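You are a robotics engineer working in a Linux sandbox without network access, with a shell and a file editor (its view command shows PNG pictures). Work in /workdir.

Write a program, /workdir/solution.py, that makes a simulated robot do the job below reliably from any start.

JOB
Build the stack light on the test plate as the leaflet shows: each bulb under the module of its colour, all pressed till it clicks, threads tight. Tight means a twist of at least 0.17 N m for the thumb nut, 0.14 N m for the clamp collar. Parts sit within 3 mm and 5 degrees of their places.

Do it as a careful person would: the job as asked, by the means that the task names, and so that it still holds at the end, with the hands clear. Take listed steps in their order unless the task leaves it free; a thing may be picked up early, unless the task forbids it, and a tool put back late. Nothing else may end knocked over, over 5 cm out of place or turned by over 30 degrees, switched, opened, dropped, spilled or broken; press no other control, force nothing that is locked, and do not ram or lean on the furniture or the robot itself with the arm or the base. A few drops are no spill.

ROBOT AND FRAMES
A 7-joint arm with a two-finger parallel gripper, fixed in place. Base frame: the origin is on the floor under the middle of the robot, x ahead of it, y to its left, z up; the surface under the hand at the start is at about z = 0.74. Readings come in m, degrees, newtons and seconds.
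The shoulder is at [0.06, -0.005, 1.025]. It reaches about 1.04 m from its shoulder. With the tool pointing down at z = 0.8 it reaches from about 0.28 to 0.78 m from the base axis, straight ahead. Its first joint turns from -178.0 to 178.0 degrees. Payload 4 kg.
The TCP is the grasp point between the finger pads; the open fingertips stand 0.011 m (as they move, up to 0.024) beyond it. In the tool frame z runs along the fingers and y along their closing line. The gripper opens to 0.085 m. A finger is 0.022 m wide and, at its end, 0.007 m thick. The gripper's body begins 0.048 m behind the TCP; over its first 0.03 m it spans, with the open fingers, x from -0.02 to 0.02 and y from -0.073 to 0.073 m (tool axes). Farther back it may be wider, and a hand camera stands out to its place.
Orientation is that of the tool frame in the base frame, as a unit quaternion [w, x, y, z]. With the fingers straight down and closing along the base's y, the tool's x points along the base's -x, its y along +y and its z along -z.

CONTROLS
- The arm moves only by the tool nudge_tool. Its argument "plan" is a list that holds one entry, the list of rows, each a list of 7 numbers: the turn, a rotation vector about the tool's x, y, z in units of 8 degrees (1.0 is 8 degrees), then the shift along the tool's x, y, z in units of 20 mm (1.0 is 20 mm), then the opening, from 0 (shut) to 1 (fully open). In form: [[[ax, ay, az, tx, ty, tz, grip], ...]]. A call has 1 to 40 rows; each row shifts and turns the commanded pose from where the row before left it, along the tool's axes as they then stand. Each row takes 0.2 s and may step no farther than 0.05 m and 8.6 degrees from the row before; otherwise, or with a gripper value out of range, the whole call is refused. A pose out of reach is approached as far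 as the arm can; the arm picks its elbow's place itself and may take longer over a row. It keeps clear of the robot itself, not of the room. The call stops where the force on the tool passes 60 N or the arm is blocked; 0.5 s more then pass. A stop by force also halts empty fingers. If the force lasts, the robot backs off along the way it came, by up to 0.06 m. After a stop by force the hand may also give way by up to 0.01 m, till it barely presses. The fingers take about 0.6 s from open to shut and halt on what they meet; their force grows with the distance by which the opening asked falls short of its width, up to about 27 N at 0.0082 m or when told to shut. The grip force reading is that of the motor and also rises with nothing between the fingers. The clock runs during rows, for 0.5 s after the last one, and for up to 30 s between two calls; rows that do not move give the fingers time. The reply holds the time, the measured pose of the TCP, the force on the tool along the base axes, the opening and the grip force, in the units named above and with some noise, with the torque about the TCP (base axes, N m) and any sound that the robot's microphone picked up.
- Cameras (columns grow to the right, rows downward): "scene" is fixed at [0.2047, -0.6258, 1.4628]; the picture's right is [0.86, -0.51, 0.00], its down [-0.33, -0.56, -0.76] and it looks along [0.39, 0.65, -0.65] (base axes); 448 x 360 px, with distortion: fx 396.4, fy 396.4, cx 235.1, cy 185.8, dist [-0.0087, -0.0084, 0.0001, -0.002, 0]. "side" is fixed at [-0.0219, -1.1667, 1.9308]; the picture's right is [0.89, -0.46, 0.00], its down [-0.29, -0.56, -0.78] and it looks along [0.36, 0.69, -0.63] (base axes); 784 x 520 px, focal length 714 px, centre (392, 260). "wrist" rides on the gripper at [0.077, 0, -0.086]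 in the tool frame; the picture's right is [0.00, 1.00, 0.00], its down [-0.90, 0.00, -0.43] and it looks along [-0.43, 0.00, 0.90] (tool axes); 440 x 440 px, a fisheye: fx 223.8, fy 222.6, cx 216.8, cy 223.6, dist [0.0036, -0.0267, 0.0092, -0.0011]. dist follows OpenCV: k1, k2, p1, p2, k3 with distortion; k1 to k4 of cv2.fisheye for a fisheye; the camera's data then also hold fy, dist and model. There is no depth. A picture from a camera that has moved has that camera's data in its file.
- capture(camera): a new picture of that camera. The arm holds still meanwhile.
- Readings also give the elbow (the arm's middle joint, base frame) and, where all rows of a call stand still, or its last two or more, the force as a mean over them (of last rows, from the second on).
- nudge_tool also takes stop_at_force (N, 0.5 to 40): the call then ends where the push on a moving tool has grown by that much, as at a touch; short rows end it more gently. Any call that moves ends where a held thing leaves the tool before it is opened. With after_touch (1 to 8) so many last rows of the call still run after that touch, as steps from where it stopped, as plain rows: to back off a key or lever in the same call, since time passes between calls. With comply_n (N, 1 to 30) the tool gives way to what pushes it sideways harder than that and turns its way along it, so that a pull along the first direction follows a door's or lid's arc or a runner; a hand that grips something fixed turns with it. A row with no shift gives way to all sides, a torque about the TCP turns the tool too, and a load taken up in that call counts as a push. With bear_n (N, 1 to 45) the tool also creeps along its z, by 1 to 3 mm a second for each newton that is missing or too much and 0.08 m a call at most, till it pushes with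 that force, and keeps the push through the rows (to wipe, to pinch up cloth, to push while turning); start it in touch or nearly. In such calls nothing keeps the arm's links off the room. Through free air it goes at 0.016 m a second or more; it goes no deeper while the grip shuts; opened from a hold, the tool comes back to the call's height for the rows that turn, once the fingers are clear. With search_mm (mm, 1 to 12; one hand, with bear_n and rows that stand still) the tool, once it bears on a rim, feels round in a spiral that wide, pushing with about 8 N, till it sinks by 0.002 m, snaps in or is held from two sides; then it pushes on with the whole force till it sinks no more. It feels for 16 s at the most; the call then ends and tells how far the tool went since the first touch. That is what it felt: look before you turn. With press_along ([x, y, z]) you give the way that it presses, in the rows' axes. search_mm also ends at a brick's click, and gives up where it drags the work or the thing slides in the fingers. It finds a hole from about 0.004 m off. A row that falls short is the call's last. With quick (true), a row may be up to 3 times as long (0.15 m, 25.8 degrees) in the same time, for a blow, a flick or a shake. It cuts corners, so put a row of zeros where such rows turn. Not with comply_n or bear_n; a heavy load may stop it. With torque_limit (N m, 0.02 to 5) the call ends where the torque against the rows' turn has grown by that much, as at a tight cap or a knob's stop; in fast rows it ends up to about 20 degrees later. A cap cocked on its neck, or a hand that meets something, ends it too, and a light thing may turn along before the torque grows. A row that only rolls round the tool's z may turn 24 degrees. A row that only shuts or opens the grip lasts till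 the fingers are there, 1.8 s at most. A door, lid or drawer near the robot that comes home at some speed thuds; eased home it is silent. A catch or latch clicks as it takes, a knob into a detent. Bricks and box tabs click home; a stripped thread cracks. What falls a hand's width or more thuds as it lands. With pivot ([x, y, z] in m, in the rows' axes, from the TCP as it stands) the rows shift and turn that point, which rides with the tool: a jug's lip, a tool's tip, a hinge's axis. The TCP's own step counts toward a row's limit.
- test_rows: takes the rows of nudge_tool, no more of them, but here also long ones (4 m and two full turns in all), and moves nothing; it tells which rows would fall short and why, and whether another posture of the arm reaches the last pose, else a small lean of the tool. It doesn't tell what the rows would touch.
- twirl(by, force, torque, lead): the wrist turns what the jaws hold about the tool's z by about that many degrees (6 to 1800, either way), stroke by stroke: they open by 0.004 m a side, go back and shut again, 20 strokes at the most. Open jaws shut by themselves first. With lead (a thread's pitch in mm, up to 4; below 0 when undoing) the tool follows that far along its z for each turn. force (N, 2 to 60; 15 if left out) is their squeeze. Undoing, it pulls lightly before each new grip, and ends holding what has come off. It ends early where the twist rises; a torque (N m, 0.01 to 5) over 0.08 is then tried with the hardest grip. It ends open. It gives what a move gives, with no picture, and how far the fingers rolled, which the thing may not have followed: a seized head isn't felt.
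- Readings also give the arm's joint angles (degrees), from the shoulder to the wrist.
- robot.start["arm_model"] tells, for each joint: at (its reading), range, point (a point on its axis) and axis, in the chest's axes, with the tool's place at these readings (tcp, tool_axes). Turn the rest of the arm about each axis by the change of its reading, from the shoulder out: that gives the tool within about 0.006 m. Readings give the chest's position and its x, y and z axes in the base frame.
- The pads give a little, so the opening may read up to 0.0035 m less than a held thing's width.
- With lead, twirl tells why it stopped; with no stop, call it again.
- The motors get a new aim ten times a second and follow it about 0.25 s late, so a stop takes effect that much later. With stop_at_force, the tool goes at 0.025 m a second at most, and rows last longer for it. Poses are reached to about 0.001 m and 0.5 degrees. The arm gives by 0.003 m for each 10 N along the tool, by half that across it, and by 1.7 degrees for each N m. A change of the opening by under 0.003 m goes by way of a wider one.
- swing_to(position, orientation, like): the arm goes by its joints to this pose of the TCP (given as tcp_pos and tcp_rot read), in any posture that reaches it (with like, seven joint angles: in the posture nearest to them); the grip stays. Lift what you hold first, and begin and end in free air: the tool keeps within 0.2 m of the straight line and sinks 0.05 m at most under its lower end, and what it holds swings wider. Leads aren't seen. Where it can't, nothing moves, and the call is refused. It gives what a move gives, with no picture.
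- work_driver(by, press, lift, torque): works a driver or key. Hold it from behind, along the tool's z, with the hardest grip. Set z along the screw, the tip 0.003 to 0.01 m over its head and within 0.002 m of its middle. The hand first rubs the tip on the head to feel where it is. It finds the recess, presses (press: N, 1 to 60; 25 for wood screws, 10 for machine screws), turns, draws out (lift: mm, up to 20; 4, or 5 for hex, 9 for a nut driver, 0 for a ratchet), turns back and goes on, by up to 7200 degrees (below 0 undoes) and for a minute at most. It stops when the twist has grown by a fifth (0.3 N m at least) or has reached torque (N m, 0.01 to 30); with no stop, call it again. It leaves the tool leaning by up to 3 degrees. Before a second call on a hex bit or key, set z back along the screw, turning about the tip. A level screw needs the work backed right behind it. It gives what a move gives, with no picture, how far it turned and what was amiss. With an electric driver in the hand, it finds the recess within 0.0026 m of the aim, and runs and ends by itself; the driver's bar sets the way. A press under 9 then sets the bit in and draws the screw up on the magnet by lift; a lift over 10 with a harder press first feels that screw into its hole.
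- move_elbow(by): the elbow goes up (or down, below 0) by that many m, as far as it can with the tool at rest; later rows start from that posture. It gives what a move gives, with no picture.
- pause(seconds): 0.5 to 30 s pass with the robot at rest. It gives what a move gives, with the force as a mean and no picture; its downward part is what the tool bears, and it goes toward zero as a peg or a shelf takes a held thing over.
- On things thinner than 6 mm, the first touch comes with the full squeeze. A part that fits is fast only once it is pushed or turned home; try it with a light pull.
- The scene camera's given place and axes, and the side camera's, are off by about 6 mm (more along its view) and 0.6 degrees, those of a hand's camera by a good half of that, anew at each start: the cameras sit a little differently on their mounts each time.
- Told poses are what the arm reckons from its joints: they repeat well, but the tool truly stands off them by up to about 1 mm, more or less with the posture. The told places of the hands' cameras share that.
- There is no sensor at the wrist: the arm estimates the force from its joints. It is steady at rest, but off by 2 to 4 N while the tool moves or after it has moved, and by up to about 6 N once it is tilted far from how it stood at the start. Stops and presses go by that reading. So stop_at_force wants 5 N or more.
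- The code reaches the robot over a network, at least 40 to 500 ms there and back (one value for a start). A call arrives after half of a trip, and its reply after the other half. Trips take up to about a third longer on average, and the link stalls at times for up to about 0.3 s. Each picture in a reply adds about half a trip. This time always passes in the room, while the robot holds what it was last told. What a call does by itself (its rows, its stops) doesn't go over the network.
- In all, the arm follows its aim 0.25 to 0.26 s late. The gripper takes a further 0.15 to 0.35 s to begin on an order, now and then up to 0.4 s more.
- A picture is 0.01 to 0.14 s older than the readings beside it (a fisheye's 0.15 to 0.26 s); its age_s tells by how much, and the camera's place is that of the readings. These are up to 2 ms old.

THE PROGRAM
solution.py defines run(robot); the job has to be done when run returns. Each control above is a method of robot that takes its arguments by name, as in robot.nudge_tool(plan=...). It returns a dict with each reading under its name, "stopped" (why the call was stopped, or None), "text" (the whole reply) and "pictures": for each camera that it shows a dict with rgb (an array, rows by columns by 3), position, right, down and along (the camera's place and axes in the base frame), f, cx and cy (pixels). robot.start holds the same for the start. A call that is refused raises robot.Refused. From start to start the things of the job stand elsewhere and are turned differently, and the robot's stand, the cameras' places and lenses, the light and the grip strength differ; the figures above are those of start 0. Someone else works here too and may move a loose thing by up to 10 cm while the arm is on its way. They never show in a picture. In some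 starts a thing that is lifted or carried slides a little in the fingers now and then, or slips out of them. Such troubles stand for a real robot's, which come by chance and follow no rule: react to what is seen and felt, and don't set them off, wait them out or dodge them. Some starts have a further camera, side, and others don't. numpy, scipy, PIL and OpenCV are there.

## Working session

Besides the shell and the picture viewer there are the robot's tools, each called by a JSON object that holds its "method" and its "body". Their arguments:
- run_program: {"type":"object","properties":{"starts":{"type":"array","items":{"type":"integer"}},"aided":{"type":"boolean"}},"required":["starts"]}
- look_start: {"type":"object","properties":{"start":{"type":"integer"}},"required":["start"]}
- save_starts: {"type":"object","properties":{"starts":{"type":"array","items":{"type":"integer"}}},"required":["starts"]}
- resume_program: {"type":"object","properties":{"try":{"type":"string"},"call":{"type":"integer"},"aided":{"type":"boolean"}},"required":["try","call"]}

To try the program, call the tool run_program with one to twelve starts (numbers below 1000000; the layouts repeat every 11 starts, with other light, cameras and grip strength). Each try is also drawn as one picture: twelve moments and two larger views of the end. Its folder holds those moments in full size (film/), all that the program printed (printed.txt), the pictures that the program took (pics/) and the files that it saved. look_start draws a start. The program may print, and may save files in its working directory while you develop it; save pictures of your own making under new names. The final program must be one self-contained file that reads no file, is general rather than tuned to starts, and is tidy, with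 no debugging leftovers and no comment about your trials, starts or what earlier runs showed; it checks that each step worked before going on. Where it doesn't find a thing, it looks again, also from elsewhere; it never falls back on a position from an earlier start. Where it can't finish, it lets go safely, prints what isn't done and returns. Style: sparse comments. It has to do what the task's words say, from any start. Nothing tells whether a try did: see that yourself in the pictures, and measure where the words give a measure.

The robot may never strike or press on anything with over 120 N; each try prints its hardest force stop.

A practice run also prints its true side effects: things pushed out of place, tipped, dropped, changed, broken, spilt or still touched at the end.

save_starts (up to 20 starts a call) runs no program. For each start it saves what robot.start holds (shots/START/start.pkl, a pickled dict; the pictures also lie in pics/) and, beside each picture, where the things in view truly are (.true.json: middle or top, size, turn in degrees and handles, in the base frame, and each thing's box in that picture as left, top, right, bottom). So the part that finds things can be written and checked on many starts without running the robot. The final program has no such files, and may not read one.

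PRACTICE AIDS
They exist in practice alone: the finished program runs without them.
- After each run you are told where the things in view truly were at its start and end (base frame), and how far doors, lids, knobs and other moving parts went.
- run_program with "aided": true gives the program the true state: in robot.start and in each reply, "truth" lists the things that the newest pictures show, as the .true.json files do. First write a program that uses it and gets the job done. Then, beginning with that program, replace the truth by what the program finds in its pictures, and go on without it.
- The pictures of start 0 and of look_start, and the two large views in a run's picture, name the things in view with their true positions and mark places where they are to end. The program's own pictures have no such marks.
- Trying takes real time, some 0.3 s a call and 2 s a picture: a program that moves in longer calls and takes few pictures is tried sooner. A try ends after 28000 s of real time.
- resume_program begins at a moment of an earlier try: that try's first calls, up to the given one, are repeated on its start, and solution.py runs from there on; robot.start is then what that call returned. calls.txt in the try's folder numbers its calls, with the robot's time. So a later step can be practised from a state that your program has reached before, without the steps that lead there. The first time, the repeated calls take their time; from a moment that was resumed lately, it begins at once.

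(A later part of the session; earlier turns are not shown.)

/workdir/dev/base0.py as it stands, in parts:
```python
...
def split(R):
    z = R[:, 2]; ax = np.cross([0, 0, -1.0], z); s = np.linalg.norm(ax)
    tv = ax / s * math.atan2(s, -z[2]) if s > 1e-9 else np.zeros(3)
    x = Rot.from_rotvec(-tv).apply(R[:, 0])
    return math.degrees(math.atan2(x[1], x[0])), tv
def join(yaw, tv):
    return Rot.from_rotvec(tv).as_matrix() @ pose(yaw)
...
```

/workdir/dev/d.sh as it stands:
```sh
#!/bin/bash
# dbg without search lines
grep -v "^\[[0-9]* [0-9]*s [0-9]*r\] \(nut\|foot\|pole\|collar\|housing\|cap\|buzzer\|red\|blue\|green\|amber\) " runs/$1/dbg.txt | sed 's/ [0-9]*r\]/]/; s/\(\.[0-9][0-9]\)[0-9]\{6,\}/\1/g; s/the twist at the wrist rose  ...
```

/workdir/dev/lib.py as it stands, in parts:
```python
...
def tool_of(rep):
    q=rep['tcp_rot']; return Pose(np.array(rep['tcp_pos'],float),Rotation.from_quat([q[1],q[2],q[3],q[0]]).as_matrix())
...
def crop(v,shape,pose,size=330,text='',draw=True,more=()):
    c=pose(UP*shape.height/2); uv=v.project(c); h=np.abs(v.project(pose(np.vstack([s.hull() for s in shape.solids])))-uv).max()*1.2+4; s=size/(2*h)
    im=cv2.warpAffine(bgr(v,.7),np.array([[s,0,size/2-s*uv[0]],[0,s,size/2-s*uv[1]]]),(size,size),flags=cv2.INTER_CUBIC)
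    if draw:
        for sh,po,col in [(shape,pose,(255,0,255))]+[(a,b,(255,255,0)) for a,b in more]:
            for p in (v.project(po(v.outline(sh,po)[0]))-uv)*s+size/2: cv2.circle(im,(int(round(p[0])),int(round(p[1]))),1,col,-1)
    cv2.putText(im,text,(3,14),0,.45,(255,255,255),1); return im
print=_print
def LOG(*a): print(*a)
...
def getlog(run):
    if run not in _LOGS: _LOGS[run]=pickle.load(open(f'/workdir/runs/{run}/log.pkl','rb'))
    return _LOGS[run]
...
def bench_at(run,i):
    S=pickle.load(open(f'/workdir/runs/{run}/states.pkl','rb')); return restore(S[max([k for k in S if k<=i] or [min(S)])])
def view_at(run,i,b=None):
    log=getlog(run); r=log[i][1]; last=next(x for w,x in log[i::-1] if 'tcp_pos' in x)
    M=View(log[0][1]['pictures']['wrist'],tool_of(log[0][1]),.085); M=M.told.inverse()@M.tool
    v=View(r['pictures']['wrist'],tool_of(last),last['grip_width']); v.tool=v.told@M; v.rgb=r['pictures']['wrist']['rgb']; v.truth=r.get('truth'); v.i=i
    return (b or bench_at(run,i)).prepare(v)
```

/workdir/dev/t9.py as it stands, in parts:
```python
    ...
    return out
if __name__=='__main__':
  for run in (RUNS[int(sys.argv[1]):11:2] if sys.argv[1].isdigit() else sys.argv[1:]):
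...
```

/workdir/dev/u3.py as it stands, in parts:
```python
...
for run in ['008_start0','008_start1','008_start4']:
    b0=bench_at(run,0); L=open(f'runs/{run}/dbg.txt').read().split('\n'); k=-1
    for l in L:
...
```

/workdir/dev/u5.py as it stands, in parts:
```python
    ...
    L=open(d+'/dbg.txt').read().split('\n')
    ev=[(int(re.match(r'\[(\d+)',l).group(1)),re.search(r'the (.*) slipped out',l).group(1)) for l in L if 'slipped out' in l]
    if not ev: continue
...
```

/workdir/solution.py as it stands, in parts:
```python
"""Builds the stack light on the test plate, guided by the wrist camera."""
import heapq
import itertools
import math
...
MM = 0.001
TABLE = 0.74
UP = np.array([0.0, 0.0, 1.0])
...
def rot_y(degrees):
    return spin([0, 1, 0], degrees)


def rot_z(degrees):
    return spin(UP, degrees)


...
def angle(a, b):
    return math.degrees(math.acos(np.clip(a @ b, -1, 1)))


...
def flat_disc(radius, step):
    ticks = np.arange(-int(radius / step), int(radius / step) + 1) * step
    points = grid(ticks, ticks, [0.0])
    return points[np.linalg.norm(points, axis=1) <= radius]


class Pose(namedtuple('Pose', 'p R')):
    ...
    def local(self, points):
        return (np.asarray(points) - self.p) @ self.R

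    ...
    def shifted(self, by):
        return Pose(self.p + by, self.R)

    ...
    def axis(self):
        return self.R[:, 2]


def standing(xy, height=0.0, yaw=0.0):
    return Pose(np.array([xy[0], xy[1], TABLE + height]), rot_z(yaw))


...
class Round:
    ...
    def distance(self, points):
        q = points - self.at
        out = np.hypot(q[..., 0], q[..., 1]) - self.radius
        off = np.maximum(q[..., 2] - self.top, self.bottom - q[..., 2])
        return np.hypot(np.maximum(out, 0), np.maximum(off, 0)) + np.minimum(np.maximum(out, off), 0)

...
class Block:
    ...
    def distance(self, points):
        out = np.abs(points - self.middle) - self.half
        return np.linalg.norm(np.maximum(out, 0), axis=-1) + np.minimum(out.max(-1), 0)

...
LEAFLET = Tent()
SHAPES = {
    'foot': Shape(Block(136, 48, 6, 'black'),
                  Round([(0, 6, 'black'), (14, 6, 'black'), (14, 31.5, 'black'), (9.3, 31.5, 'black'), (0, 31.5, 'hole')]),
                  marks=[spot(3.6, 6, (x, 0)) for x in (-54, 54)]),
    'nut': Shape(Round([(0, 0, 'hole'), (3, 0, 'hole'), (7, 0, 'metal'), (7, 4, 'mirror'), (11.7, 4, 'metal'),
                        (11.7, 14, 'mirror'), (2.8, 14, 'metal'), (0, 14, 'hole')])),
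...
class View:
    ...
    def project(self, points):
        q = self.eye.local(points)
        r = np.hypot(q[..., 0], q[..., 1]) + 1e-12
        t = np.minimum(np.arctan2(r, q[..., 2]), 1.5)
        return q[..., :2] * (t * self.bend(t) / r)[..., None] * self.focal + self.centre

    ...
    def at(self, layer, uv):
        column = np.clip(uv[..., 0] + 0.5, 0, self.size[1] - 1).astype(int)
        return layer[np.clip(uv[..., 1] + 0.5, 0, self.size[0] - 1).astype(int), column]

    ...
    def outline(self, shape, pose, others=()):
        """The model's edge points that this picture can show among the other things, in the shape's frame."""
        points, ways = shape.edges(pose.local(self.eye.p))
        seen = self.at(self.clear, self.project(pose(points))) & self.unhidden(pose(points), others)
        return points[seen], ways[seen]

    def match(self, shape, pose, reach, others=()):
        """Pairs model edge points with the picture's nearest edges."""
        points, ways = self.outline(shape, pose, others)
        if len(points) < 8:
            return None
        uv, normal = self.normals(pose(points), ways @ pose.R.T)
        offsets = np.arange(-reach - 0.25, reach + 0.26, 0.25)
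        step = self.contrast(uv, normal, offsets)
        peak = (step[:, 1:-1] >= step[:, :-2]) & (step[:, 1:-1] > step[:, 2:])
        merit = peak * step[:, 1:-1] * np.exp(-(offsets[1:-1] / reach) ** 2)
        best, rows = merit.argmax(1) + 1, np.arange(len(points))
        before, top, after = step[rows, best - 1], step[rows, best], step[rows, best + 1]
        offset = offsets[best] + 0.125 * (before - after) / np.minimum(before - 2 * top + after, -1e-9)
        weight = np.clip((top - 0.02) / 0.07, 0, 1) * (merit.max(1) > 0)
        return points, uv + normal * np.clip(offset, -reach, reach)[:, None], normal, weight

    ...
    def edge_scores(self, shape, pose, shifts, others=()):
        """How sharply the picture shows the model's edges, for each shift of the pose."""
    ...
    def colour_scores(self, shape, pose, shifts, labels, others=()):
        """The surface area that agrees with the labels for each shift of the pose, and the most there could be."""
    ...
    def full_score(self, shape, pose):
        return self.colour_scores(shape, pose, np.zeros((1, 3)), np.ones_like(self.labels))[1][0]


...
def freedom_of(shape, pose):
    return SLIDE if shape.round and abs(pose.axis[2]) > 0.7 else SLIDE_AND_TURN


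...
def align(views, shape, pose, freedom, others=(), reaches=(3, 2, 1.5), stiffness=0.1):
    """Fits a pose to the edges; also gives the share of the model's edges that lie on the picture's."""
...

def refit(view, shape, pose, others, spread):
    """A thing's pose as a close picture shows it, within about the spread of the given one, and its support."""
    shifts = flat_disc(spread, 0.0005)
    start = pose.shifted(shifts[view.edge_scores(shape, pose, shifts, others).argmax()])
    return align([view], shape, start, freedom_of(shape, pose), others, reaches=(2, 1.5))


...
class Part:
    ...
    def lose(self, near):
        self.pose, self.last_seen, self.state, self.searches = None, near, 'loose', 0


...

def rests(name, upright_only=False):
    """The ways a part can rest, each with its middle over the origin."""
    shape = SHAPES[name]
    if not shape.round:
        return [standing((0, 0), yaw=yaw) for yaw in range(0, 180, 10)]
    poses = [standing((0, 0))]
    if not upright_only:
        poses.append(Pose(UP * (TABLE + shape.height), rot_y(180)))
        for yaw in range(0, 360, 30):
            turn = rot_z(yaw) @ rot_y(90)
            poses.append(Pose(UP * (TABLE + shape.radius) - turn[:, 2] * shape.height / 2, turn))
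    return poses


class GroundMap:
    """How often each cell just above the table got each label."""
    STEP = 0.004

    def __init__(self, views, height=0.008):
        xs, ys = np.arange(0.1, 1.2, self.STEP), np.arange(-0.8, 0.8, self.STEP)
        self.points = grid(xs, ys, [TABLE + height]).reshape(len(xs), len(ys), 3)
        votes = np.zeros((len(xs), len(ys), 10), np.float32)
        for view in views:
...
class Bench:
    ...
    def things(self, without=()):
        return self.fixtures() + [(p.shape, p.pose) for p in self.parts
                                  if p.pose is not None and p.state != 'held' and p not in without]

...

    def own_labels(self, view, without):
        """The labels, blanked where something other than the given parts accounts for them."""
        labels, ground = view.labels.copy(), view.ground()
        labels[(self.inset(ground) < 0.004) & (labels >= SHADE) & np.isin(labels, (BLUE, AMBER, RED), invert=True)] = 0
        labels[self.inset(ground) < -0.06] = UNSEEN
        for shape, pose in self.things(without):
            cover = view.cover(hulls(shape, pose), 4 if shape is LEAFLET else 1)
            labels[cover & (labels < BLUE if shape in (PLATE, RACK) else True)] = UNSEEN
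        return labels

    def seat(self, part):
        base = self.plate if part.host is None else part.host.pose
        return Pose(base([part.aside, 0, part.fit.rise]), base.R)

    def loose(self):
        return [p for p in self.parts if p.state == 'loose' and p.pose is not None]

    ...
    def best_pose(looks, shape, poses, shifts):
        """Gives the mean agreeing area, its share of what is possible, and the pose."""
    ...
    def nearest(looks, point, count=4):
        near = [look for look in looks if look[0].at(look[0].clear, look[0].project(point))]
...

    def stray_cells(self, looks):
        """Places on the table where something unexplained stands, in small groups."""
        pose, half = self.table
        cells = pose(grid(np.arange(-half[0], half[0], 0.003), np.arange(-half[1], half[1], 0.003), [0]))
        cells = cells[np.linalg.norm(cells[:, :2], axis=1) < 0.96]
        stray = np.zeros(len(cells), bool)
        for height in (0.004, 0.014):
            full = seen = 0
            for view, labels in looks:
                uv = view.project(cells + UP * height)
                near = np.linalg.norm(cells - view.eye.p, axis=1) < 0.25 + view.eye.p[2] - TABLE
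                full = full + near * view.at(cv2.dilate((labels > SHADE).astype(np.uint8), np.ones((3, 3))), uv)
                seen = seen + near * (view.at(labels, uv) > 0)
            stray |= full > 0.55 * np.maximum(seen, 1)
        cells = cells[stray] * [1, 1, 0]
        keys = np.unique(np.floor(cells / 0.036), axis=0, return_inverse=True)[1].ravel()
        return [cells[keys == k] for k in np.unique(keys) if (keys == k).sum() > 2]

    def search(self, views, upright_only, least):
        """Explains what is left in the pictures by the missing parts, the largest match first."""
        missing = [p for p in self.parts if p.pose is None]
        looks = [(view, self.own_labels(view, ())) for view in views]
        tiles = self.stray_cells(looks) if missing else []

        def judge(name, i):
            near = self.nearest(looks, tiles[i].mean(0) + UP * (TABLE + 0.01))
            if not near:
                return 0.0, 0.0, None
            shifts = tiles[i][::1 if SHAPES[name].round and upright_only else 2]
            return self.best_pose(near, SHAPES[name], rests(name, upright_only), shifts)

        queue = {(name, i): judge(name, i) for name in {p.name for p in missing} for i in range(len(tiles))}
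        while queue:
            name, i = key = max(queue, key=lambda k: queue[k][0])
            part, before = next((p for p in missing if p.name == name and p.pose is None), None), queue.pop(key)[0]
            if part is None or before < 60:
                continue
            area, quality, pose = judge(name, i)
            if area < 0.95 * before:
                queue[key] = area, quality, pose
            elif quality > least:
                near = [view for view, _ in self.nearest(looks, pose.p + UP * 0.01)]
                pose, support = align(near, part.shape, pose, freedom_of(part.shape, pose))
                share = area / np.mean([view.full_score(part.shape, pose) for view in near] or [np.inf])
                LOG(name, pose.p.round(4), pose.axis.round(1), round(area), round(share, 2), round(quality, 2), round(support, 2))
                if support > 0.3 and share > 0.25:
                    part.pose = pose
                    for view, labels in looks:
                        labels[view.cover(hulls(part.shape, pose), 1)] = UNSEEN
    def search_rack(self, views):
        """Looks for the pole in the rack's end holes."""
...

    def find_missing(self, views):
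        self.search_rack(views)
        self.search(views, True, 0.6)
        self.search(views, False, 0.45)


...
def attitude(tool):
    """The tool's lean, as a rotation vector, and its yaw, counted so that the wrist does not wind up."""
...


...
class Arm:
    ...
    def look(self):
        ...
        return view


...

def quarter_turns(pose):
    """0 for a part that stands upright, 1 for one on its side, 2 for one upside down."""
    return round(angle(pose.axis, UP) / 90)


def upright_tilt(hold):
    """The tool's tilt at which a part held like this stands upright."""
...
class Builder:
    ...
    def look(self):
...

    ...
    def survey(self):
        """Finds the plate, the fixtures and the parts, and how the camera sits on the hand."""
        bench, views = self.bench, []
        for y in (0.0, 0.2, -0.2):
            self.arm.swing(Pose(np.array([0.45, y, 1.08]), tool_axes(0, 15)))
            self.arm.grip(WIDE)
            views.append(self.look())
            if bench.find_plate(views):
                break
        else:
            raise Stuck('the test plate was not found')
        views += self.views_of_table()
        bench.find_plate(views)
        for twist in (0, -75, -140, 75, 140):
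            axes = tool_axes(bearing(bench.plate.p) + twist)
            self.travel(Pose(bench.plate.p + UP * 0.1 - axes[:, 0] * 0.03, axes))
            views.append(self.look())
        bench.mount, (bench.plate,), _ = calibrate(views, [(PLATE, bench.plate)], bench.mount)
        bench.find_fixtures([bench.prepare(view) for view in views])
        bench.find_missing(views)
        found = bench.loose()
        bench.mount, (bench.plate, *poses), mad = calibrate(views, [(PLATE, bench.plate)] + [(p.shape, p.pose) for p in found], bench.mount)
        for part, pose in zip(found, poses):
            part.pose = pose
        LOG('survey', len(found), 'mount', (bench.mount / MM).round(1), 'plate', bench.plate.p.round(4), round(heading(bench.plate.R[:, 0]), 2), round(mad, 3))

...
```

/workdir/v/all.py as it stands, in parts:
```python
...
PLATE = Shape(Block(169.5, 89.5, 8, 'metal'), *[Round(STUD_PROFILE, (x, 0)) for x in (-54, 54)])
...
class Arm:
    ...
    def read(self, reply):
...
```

View /workdir/v/a.png

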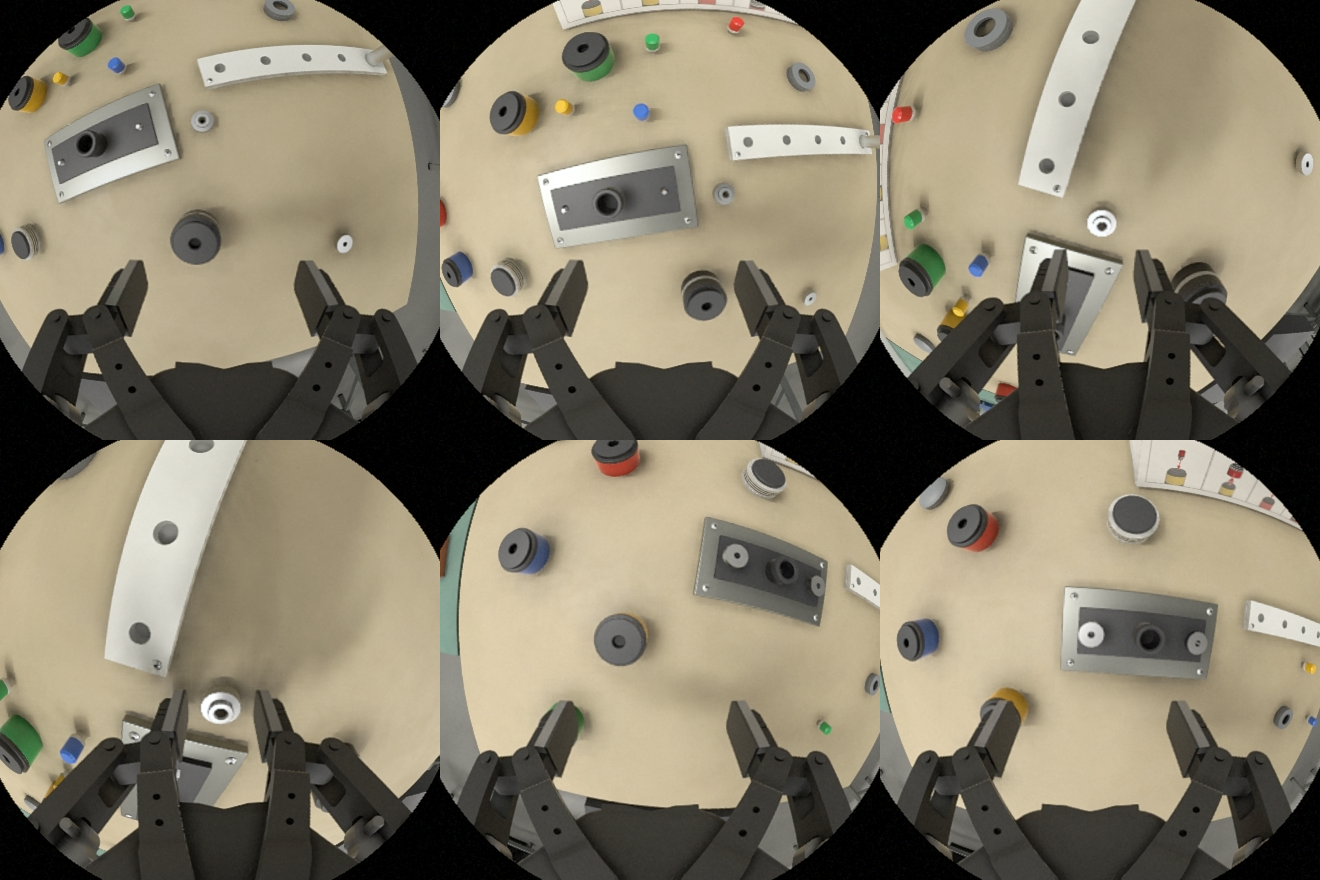

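```bash
cd /workdir; python - <<'E'
exec(open('dev/lib.py').read())
log=getlog('016_start30')
for i in (163,165,263,265):
    for j in range(i-4,i+2):
        r=log[j][1]
        if 'tcp_pos' not in r and r.get('truth'):
            print(j,[x for x in r['truth'] if x['tilt']>30][:2]); break
print(log[54][1]['text'])
print([x['name'] for x in log[0][1]['truth']])
E
grep -n "^\[16[0-3] .*\] pole\|^\[26[0-3] .*\] housing\|^\[6[01] .*\] nut" runs/016_start30/dbg.txt; dev/d.sh 016_start30 | sed -n '85,125p' | cut -c1-120; dev/d.sh 016_start33 | sed -n '1,24p' | cut -c1-120
```

```text
159 [{'name': 'thumb nut', 'centre': [0.558, -0.183, 0.761], 'size': [0.024, 0.024, 0.014], 'yaw': -19.0, 'tilt': 180, 'foot_top_z': [0.754, 0.768]}, {'name': 'tower pole', 'centre': [0.405, -0.076, 0.749], 'size': [0.018, 0.018, 0.074], 'yaw': -99.0, 'tilt': 90, 'foot_top_z': [0.737, 0.761]}]
161 [{'name': 'thumb nut', 'centre': [0.558, -0.183, 0.761], 'size': [0.024, 0.024, 0.014], 'yaw': -19.0, 'tilt': 180, 'foot_top_z': [0.754, 0.768]}, {'name': 'tower pole', 'centre': [0.405, -0.076, 0.749], 'size': [0.018, 0.018, 0.074], 'yaw': -99.0, 'tilt': 90, 'foot_top_z': [0.737, 0.761]}]
259 [{'name': 'thumb nut', 'centre': [0.558, -0.183, 0.761], 'size': [0.024, 0.024, 0.014], 'yaw': -19.0, 'tilt': 180, 'foot_top_z': [0.754, 0.768]}, {'name': 'terminal housing', 'centre': [0.409, -0.249, 0.765], 'size': [0.05, 0.05, 0.042], 'yaw': 151.0, 'tilt': 90, 'foot_top_z': [0.733, 0.797]}]
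261 [{'name': 'thumb nut', 'centre': [0.558, -0.183, 0.761], 'size': [0.024, 0.024, 0.014], 'yaw': -19.0, 'tilt': 180, 'foot_top_z': [0.754, 0.768]}, {'name': 'terminal housing', 'centre': [0.409, -0.249, 0.765], 'size': [0.05, 0.05, 0.042], 'yaw': 151.0, 'tilt': 90, 'foot_top_z': [0.733, 0.797]}]
time_s: 138.5
tcp_pos: [0.5571, -0.1827, 0.8289]
tcp_rot: [-0.001, 0.982, -0.187, 0.0]
force: [0.9, -0.7, 0.0]
mean force: [0.94, -0.74, 0.14]
moment: [0.04, -0.02, 0.18]
grip_width: 0.0
gripper_force: 28.7
joint angles: [-28.0, 43.5, -13.0, 85.8, 11.3, 52.0, -10.2]
elbow: [0.312, -0.14, 1.331]
joints allow a turn about the tool's z of: [220.0, -220.0]
chest position: [0.0001, -0.0001, 1.0247]
chest axes: [[1.0, 0.0, 0.0], [0.0, 1.0, 0.0], [0.0, 0.0, 1.0]]
stopped in row 8: the held thing left the tool; the commanded pose is now the measured one
['tower foot', 'thumb nut', 'thumb nut', 'tower pole', 'clamp collar', 'terminal housing', 'led bulb', 'light module', 'led bulb', 'light module', 'led bulb', 'light module', 'led bulb', 'light module', 'buzzer', 'top cap']
32:[61 148s 417r] nut [ 0.5448 -0.2463  0.74  ] [0. 0. 1.] 340 0.81 0.81 0.52
75:[163 933s 1061r] pole [ 0.4412 -0.0808  0.749 ] [-1.   0.1  0. ] 735 0.61 0.61 0.52
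[224 1060s] sight collar [-0.6 -0.1 0. ] 0.71 0.95
[227 1064s] hold [-0.4 0.7 18.4] 0.71 0.0381
[230 1069s] in hand [ 0.04 -0.02 0. ] 0.81 0.0381
[230 1069s] stack foot [-0.14 -0.35 0. ] 0.56 1.0
[233 1078s] gap 0.5 [ 0.4 -0.7]
[234 1145s] twirl 920.0 2.56 31.7 0.0567
[237 1168s] twirl TIGHT 140.0 2.94 31.1 0.0552
[240 1186s] twirl TIGHT 2.0 2.95 30.4 0.0561
[243 1204s] twirl TIGHT 2.0 2.96 31.0 0.0561
[247 1209s] shows collar 0.62 0.4
[247 1209s] ===== housing
[247 1209s] grip housing True 0 0
[251 1216s] sight housing [ 0.2 -0. 0. ] 0.67 0.83
[253 1220s] sight housing [-0.1 0. 0. ] 0.62 0.65
[255 1222s] hold [ 0. 0.7 18. ] 0.58 0.0499
[257 1228s] PRINT the housing slipped out of the fingers; trying again
[264 1236s] grip housing False -83 -40
[266 1243s] sight housing [0.4 0.9 0. ] 0.65 0.39
[268 1246s] sight housing [ 0.1 -0.9 0. ] 0.58 0.67
[271 1251s] hold [ 1. 0.9 13.9] 0.42 0.0493
[275 1264s] put down True [-0.4 -0.2 1.2]
[276 1265s] grip housing True 0 0
[280 1274s] sight housing [-1. -2.2 0. ] 0.67 0.78
[282 1277s] sight housing [-0.5 -0.1 0. ] 0.62 0.61
[284 1280s] hold [-0.4 0.6 18.1] 0.58 0.0484
[288 1286s] in hand [-0.01 -0.03 0. ] 0.64 0.0484
[288 1286s] stack foot [0.76 0.37 0. ] 0.79 0.96
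[290 1292s] heard snap
[290 1292s] gap 0.4 [ 0.2 -0.9]
[293 1296s] shows housing 0.92 0.66
[293 1296s] ===== blue bulb
[293 1296s] grip blue bulb True 0 0
[296 1300s] sight blue bulb [-0.3 0.1 0. ] 0.64 0.88
[298 1304s] sight blue bulb [-0.2 0.1 0. ] 0.72 0.89
[301 1307s] hold [-0. 0.6 21.1] 0.49 0.0149
[304 1312s] in hand [ 1.42 -0.05 -0. ] 0.78 0.0149
[304 1312s] PRINT the blue bulb slid in the fingers; trying again
[307 1322s] put down True [ 1. -0.1 1.9]
[309 1325s] grip blue bulb True 15 0
[311 1328s] sight blue bulb [0.9 0.7 0. ] 0.68 0.87
[313 1332s] sight blue bulb [ 0. -0.1 0. ] 0.63 0.84
[28 62s] survey 16 mount [ -0.6 -0.7 -3.1 -0.6 1.2 -10.8] plate [0.5576 0.0702 0.74 ] 89.71 0.254
[28 62s] ===== foot
[28 62s] grip foot True 0 0
[31 100s] sight foot [ 0.2 -0.4 0. ] 0.53 0.97
[33 104s] sight foot [-0. 0.3 0. ] 0.51 0.93
[35 107s] hold [-0.5 0.3 16. ] 0.52 0.0268
[39 115s] in hand [0.2 0.96 0. ] 0.35 0.0268
[41 122s] gap 2.4 [0.8 0.4]
[43 141s] gap 2.8 [1. 1.4]
[47 147s] in hand [-0.03 0.54 -0. ] 0.32 0.0271
[49 154s] gap 2.3 [ 0.9 -0.1]
[51 173s] gap 2.0 [1.4 1.9]
[55 179s] in hand [-0.12 0.24 -0. ] 0.37 0.0271
[57 186s] gap 2.1 [ 1.7 -0.1]
[59 204s] gap 2.1 [1.7 1.5]
[60 207s] PRINT the foot does not go onto its seat; trying again
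[64 217s] put down True [ 0.5 -0.5 2.6]
[66 220s] grip foot True 0 0
[68 222s] sight foot [-1.1 0.7 0. ] 0.52 1.0
[70 226s] sight foot [ 0.3 -0.4 0. ] 0.54 1.0
[73 230s] hold [ 0.1 0.4 15.7] 0.55 0.0271
[76 236s] in hand [0.04 0.04 0. ] 0.51 0.0271
[78 243s] gap -0.0 [0.5 0.3]
[81 247s] shows foot 1.0 0.49
```

```bash
cd /workdir; cp solution.py v/sol_016.py; mkdir -p v/src016; cp src/*.py v/src016/; python - <<'E'
import re
def sub(f,a,b,n=1):
    s=open(f).read(); assert s.count(a)>=1,(f,a); open(f,'w').write(s.replace(a,b,n))
A,B,C,D,E_,F=[f'src/{x}.py' for x in 'a_shapes b_view c_world d_arm e_plan f_job'.split()]
sub(A,'import heapq\n','import copy\nimport heapq\n')
sub(B,'''    def match(self, shape''','''    def without_edges_of(self, things):
        """The same picture, blanked along the edges that the given things account for."""
        known = np.zeros(self.size, np.uint8)
        for shape, pose in things:
            points, ways = self.outline(shape, pose, [thing for thing in things if thing[1] is not pose])
            reach = ways * (3.5 * MM if not shape.round else 1.6 * MM)
            ends = self.project(pose(np.stack([points - reach, points + reach], 1)))
            cv2.polylines(known, list(np.round(ends * 8).astype(np.int32)), False, 1, 2, shift=3)
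        view = copy.copy(self)
        view.clear = self.clear & (known == 0)
        return view

    def match(self, shape''')
sub(B,'''def refit(view, shape, pose, others, spread):
    """A thing's pose as a close picture shows it, within about the spread of the given one, and its support."""
    shifts = flat_disc(spread, 0.0005)
    start = pose.shifted(shifts[view.edge_scores(shape, pose, shifts, others).argmax()])
    return align([view], shape, start, freedom_of(shape, pose), others, reaches=(2, 1.5))
''','''def sharpest(views, shape, pose, shifts, others):
    """The shifted pose whose edges the pictures show best, after its score."""
    centre = shifts.mean(0)
    scores = np.mean([view.edge_scores(shape, pose.shifted(centre), shifts - centre, others) for view in views], 0)
    return scores.max(), pose.shifted(shifts[scores.argmax()])


def refit(views, shape, pose, others, spread):
    """A thing's pose as close pictures show it, within about the spread of the given one, and its support."""
    start = sharpest(views, shape, pose, flat_disc(spread, 0.0005), others)[1]
    return align(views, shape, start, freedom_of(shape, pose), others, reaches=(2, 1.5))
''')
for f in (C,F):
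    s=open(f).read(); open(f,'w').write(s.replace('refit(view, ','refit([view], '))
s=open(C).read()
a=s.index('def rests('); b=s.index('class GroundMap')
s=s[:a]+'''def flipped(shape, pose):
    return pose @ Pose(UP * shape.height, rot_y(180))


def quarter_turns(pose):
    """0 for a part that stands upright, 1 for one on its side, 2 for one upside down."""
    return round(angle(pose.axis, UP) / 90)


def askew(pose):
    return abs(angle(pose.axis, UP) - 90 * quarter_turns(pose)) > 4


def stands(shape):
    return [standing((0, 0), yaw=yaw) for yaw in range(0, 1 if shape.round else 180, 10)]


def rests(shape):
    """The ways a part can rest, each with its middle over the origin."""
    if not shape.round:
        return [standing((0, 0), yaw=yaw) for yaw in range(0, 180, 3)]
    count = round(1600 * max(shape.radius, shape.height / 2))
    turns = [rot_z(yaw) @ rot_y(90) for yaw in np.linspace(0, 360, count, endpoint=False)]
    lying = [Pose(UP * (TABLE + shape.radius) - turn[:, 2] * shape.height / 2, turn) for turn in turns]
    return [standing((0, 0)), flipped(shape, standing((0, 0))), *lying]


def in_tiles(cells):
    keys = np.unique(np.floor(cells / 0.036), axis=0, return_inverse=True)[1].ravel()
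    return [cells[keys == k] for k in np.unique(keys) if (keys == k).sum() > 2]


'''+s[b:]
s=s.replace('''        cells = cells[stray] * [1, 1, 0]
        keys = np.unique(np.floor(cells / 0.036), axis=0, return_inverse=True)[1].ravel()
        return [cells[keys == k] for k in np.unique(keys) if (keys == k).sum() > 2]
''','''        return in_tiles(cells[stray] * [1, 1, 0])
''')
s=s.replace('''    def search(self, views, upright_only, least):
        """Explains what is left in the pictures by the missing parts, the largest match first."""''','''    def search_standing(self, views):
        """Explains the things on the table by upright parts, the largest match first."""''')
s=s.replace('''            shifts = tiles[i][::1 if SHAPES[name].round and upright_only else 2]
            return self.best_pose(near, SHAPES[name], rests(name, upright_only), shifts)
''','''            return self.best_pose(near, SHAPES[name], stands(SHAPES[name]), tiles[i][::1 if SHAPES[name].round else 2])
''').replace('elif quality > least:','elif quality > 0.6:')
s=s.replace('self.own_labels(view, ())','self.own_labels(view)').replace('''    def own_labels(self, view, without):
        """The labels, blanked where something other than the given parts accounts for them."""''','''    def own_labels(self, view):
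        """The labels, blanked where known things account for them."""''').replace('''        for shape, pose in self.things(without):
            cover =''','''        for shape, pose in self.things():
            cover =''')
a=s.index('    def find_missing(')
s=s[:a]+'''    def perches(self, part):
        """Places above the table where a fallen part may rest, in small groups: its seat and the tops of fixed things."""
        fixed = [thing for thing in self.things(self.loose()) if thing[0] is not LEAFLET]
        solids = [(solid, pose) for shape, pose in fixed for solid in shape.solids if solid.radius > 0.01]
        tiles = []
        for solid, pose in solids:
            cells = flat_disc(solid.radius + 0.003, 0.0015) + UP * solid.top
            cells = pose(cells[solid.distance(cells) < 0.003])
            covered = np.any([other.distance(at.local(cells + UP * 0.003)) < 0.002 for other, at in solids], 0)
            tiles += in_tiles(cells[~covered] - UP * TABLE)
        if part.host is None or part.host.state == 'seated':
            tiles.append(self.seat(part).p + UP * (np.arange(0, part.fit.entry + 0.003, 0.001)[:, None] - TABLE))
        return tiles

    def guesses_on_table(self, views, part):
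        looks, found = [(view, self.own_labels(view)) for view in views], []
        for tile in self.stray_cells(looks):
            if near := self.nearest(looks, tile.mean(0) + UP * (TABLE + 0.01)):
                found += [self.best_pose(near, part.shape, [pose], tile[::2]) for pose in rests(part.shape)]
        return shortlist([(area, pose) for area, quality, pose in found if area > 40 and quality > 0.35])

    def guesses_on_things(self, views, part):
        looks, found = [(view,) for view in views], []
        for tile in self.perches(part):
            if near := [look[0] for look in self.nearest(looks, tile.mean(0) + UP * (TABLE + 0.01), 3)]:
                found += [sharpest(near, part.shape, pose, tile, ()) for pose in rests(part.shape)]
        return shortlist(found)

    def weigh(self, views, part, guess):
        """Fits a guess, level or leaning; gives how well edges and colours then bear it out, and the pose."""
        shape, others = part.shape, self.others(part)
        near = [look[0] for look in self.nearest([(view,) for view in views], guess(UP * shape.height / 2))]
        if not near:
            return 0.0, guess
        pose, support = refit(near, shape, guess, others, 0.004)
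        leaning, better = align(near, shape, pose, np.eye(6), others, reaches=(5, 4, 3, 2, 1.5))
        if better > support + 0.08:
            pose, support = leaning, better - 0.08
        got, most = np.sum([view.colour_scores(shape, pose, np.zeros((1, 3)), view.labels, others) for view in near], 0)[:, 0]
        quality = got / max(most, 0.5 * sum(view.full_score(shape, pose) for view in near))
        LOG(part.name, pose(UP * shape.height / 2).round(4), pose.axis.round(2), round(support, 2), round(quality, 2))
        return support + quality / 2, pose

    def search_fallen(self, views, part):
        """Looks for a part in any attitude: by its colours on the table, by its edges on other things."""
        fresh = [view.without_edges_of([thing for thing in self.things() if thing[0] is not LEAFLET]) for view in views]
        weighed = [(0.0, None)] + [self.weigh(fresh, part, guess) for guess in self.guesses_on_table(views, part)]
        if max(merit for merit, _ in weighed) < 0.95:
            weighed += [self.weigh(fresh, part, guess) for guess in self.guesses_on_things(fresh, part)]
        merit, pose = max(weighed, key=lambda w: w[0])
        LOG('found', part.name, round(merit, 2), pose and (pose(UP * part.shape.height / 2).round(4), pose.axis.round(2)))
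        if merit > 0.65:
            part.pose = pose

    def find_missing(self, views):
        self.search_rack(views)
        for part in sorted((p for p in self.parts if p.pose is None), key=lambda p: -p.shape.areas.sum()):
            self.search_fallen(views, part)
'''
s=s.replace('''class GroundMap''','''def shortlist(scored):
    """The best few of some (score, pose) guesses for each attitude."""
    poses = [pose for _, pose in sorted(scored, key=lambda s: -s[0])]
    return [pose for turns, count in enumerate((4, 8, 4)) for pose in [p for p in poses if quarter_turns(p) == turns][:count]]


class GroundMap''',1)
open(C,'w').write(s)
sub(E_,'''def quarter_turns(pose):
    """0 for a part that stands upright, 1 for one on its side, 2 for one upside down."""
    return round(angle(pose.axis, UP) / 90)


''','')
sub(F,'''        bench.find_missing(views)
        found =''','''        bench.search_rack(views)
        bench.search_standing(views)
        found =''')
E
cat > dev/f1.py <<'E'
"""f1.py RUN CALL_OF_LOSS [v]: reruns the fallen search on the views after a loss."""
exec(open('dev/lib.py').read())
import re
def case(run,i,name,verbose=False,n=3):
    global LOG
    log=getlog(run); b=bench_at(run,i)
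    part=next(p for p in b.parts if p.name==name and p.state!='seated'); part.lose(None)
    idx=[j for j in range(i,len(log)) if 'tcp_pos' not in log[j][1]][:n]
    V=[view_at(run,j,b) for j in idx]
    lines=[]; LOG=lambda *a: lines.append(' '.join(map(str,a)))
    t=time.time(); b.search_fallen(V,part)
    c=[x for v in V for x in v.truth or [] if name.split()[-1] in x['name']]
    ref=part.middle if part.pose else tool_of(log[i][1]).p
    tr=min(c,key=lambda x:np.linalg.norm(np.array(x['centre'])-ref)) if c else None
    if verbose: print('\n'.join(lines[:-1]))
    print(run,i,lines[-1].replace('array',''),'| true',tr and (tr['centre'],tr['tilt']),'%.0fs'%(time.time()-t))
    return b,part,V
if __name__=='__main__':
    for run in sys.argv[1].split(','):
        for l in open(f'runs/{run}/dbg.txt'):
            if 'slipped out' in l:
                i=int(re.match(r'\[(\d+)',l).group(1))
                if len(sys.argv)<3 or int(sys.argv[2])==i: case(run,i,re.search(r'the (.*) slipped out',l).group(1),len(sys.argv)>2)
E
(python dev/f1.py 016_start26,016_start30 & python dev/f1.py 016_start32,016_start33,016_start37; wait) 2>&1 | cut -c1-200
```

```text
016_start26 203 found housing 1.02 (([ 0.4568, -0.0982,  0.7608]), ([0., 0., 1.])) | true ([0.456, -0.098, 0.761], 0) 4s
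016_start30 55 found nut 1.23 (([ 0.545 , -0.2469,  0.747 ]), ([ 0.,  0., -1.])) | true ([0.545, -0.247, 0.747], 180) 3s
016_start30 157 found pole 1.08 (([ 0.4051, -0.0756,  0.749 ]), ([-0.99,  0.15,  0.  ])) | true ([0.405, -0.076, 0.749], 90) 3s
016_start30 257 found housing 1.07 (([ 0.4087, -0.2492,  0.765 ]), ([-0.49, -0.87,  0.  ])) | true ([0.409, -0.249, 0.765], 90) 3s
016_start32 52 found nut 1.25 (([0.4952, 0.1955, 0.747 ]), ([ 0.,  0., -1.])) | true ([0.496, 0.195, 0.747], 180) 2s
016_start32 213 found blue module 1.15 (([0.4838, 0.2931, 0.7608]), ([0., 0., 1.])) | true ([0.484, 0.293, 0.761], 0) 2s
016_start33 91 found nut 1.33 (([ 0.5205, -0.0411,  0.747 ]), ([0., 0., 1.])) | true ([0.521, -0.042, 0.747], 0) 3s
016_start37 102 found nut 1.13 (([0.5608, 0.0782, 0.7642]), ([-0.57, -0.8 ,  0.18])) | true ([0.558, 0.074, 0.767], 0) 13s
```

```bash
cd /workdir; python dev/f1.py 016_start37 102 | cut -c1-150;  python dev/f1.py 016_start30 55 | cut -c1-150
```

```text
nut [0.657  0.1803 0.747 ] [0. 0. 1.] 0.14 0.01
nut [0.6672 0.1872 0.7532] [-0.44 -0.19  0.88] 0.43 -0.08
nut [0.6648 0.1809 0.7508] [-0.12 -0.74 -0.66] 0.59 -1.77
nut [0.6724 0.1841 0.7468] [-0.14 -0.96 -0.23] 0.23 -0.16
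nut [0.6688 0.1831 0.7517] [0.22 0.92 0.32] 0.3 -1.15
nut [0.6619 0.182  0.7501] [-0.11 -0.74 -0.66] 0.59 -1.93
nut [0.659  0.1839 0.7517] [0.25 0.97 0.  ] 0.25 -0.55
nut [0.6691 0.187  0.7512] [ 0.24 -0.94 -0.23] 0.35 -0.76
nut [0.671  0.1836 0.7502] [-0.57 -0.43  0.7 ] 0.25 -0.08
nut [0.6562 0.183  0.7491] [0.37 0.73 0.57] 0.47 -1.04
nut [0.6696 0.1833 0.7534] [-0.11  0.22 -0.97] 0.22 -0.01
nut [ 0.584  -0.268   0.7593] [ 0.31 -0.2   0.93] 0.25 0.92
nut [ 0.5919 -0.127   0.7453] [-0.24 -0.32  0.92] 0.31 0.92
nut [0.5608 0.0782 0.7642] [-0.57 -0.8   0.18] 0.68 0.89
nut [ 0.5915 -0.2741  0.7647] [-0.73 -0.68  0.  ] 0.29 0.88
nut [ 0.5906 -0.2703  0.7663] [-0.54 -0.79  0.31] 0.27 0.91
nut [0.5608 0.069  0.765 ] [-0.52  0.82  0.22] 0.58 0.85
nut [ 0.5944 -0.2625  0.7706] [ 0.29 -0.63  0.71] 0.32 0.93
nut [0.5593 0.0704 0.7696] [-0.53  0.83  0.17] 0.56 0.84
nut [ 0.596  -0.267   0.7647] [ 1.   -0.05  0.  ] 0.3 0.92
nut [ 0.5888 -0.2668  0.7586] [-0.25  0.51 -0.82] 0.35 0.96
nut [ 0.5909 -0.1206  0.7567] [ 0.14  0.48 -0.87] 0.21 0.92
016_start37 102 found nut 1.13 (([0.5608, 0.0782, 0.7642]), ([-0.57, -0.8 ,  0.18])) | true ([0.558, 0.074, 0.767], 0) 13s
nut [ 0.5452 -0.2467  0.7432] [-0.05 -0.02  1.  ] 0.65 0.93
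nut [ 0.5452 -0.2467  0.7432] [-0.06 -0.01  1.  ] 0.64 0.93
nut [ 0.6823 -0.0595  0.747 ] [0. 0. 1.] 0.31 0.12
nut [ 0.5462 -0.2503  0.7448] [-0.35  0.93 -0.03] 0.38 0.8
nut [ 0.5463 -0.2459  0.7517] [-0.41 -0.91  0.  ] 0.36 0.74
nut [ 0.5448 -0.2462  0.749 ] [-0.39  0.92 -0.  ] 0.4 0.78
nut [ 0.5443 -0.246   0.7488] [-0.08  0.92  0.39] 0.4 0.66
nut [ 0.5451 -0.2499  0.7449] [-0.06  1.    0.03] 0.4 0.8
nut [ 0.5461 -0.2475  0.7517] [-0.4   0.92  0.  ] 0.41 0.78
nut [ 0.5439 -0.2426  0.7517] [ 0.6 -0.8  0. ] 0.45 0.74
nut [ 0.5458 -0.2426  0.7517] [ 0.25 -0.97  0.  ] 0.4 0.68
nut [ 0.545  -0.2469  0.747 ] [ 0.  0. -1.] 0.75 0.95
nut [ 0.5459 -0.2479  0.7473] [-0.24  0.31 -0.92] 0.45 0.77
nut [ 0.688  -0.0586  0.7503] [-0.73 -0.07 -0.68] 0.36 0.23
nut [ 0.6892 -0.0561  0.7488] [-0.72 -0.11 -0.68] 0.43 0.25
016_start30 55 found nut 1.23 (([ 0.545 , -0.2469,  0.747 ]), ([ 0.,  0., -1.])) | true ([0.545, -0.247, 0.747], 180) 2s
```

```bash
cd /workdir; cat > dev/f2.py <<'E'
exec(open('dev/f1.py').read().split("if __name__")[0])
b,part,V=case('016_start37',102,'nut'); part.pose=None
fresh=[v.without_edges_of([t for t in b.things() if t[0] is not LEAFLET]) for v in V]
seat=b.seat(part); ims=[]
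for v,f in zip(V,fresh):
    print(v.edge_scores(part.shape,seat,np.zeros((1,3))),f.edge_scores(part.shape,seat,np.zeros((1,3))),len(v.outline(part.shape,seat)[0]),len(f.outline(part.shape,seat)[0]),refit([v],part.shape,seat,(),.002))
    f.rgb=v.rgb.copy(); f.rgb[v.clear&~f.clear]=(0,120,0)
    ims+=[crop(v,part.shape,seat,300),crop(f,PLATE,b.plate,300,draw=False)]
tile(ims[::2]+ims[1::2],3)
E
python dev/f2.py | cut -c1-200 | grep -v "^  "
```

```text
016_start37 102 found nut 1.13 (([0.5608, 0.0782, 0.7642]), ([-0.57, -0.8 ,  0.18])) | true ([0.558, 0.074, 0.767], 0) 12s
[0.907] [0.8859] 79 62 (Pose(p=array([0.5573, 0.0737, 0.7595]), R=array([[-0.0001, -1.    ,  0.    ],
[0.8915] [0.8981] 79 67 (Pose(p=array([0.5575, 0.0729, 0.7595]), R=array([[-0.0001, -1.    ,  0.    ],
[1.] [1.] 75 56 (Pose(p=array([0.5574, 0.0736, 0.7595]), R=array([[-0.0001, -1.    ,  0.    ],
```

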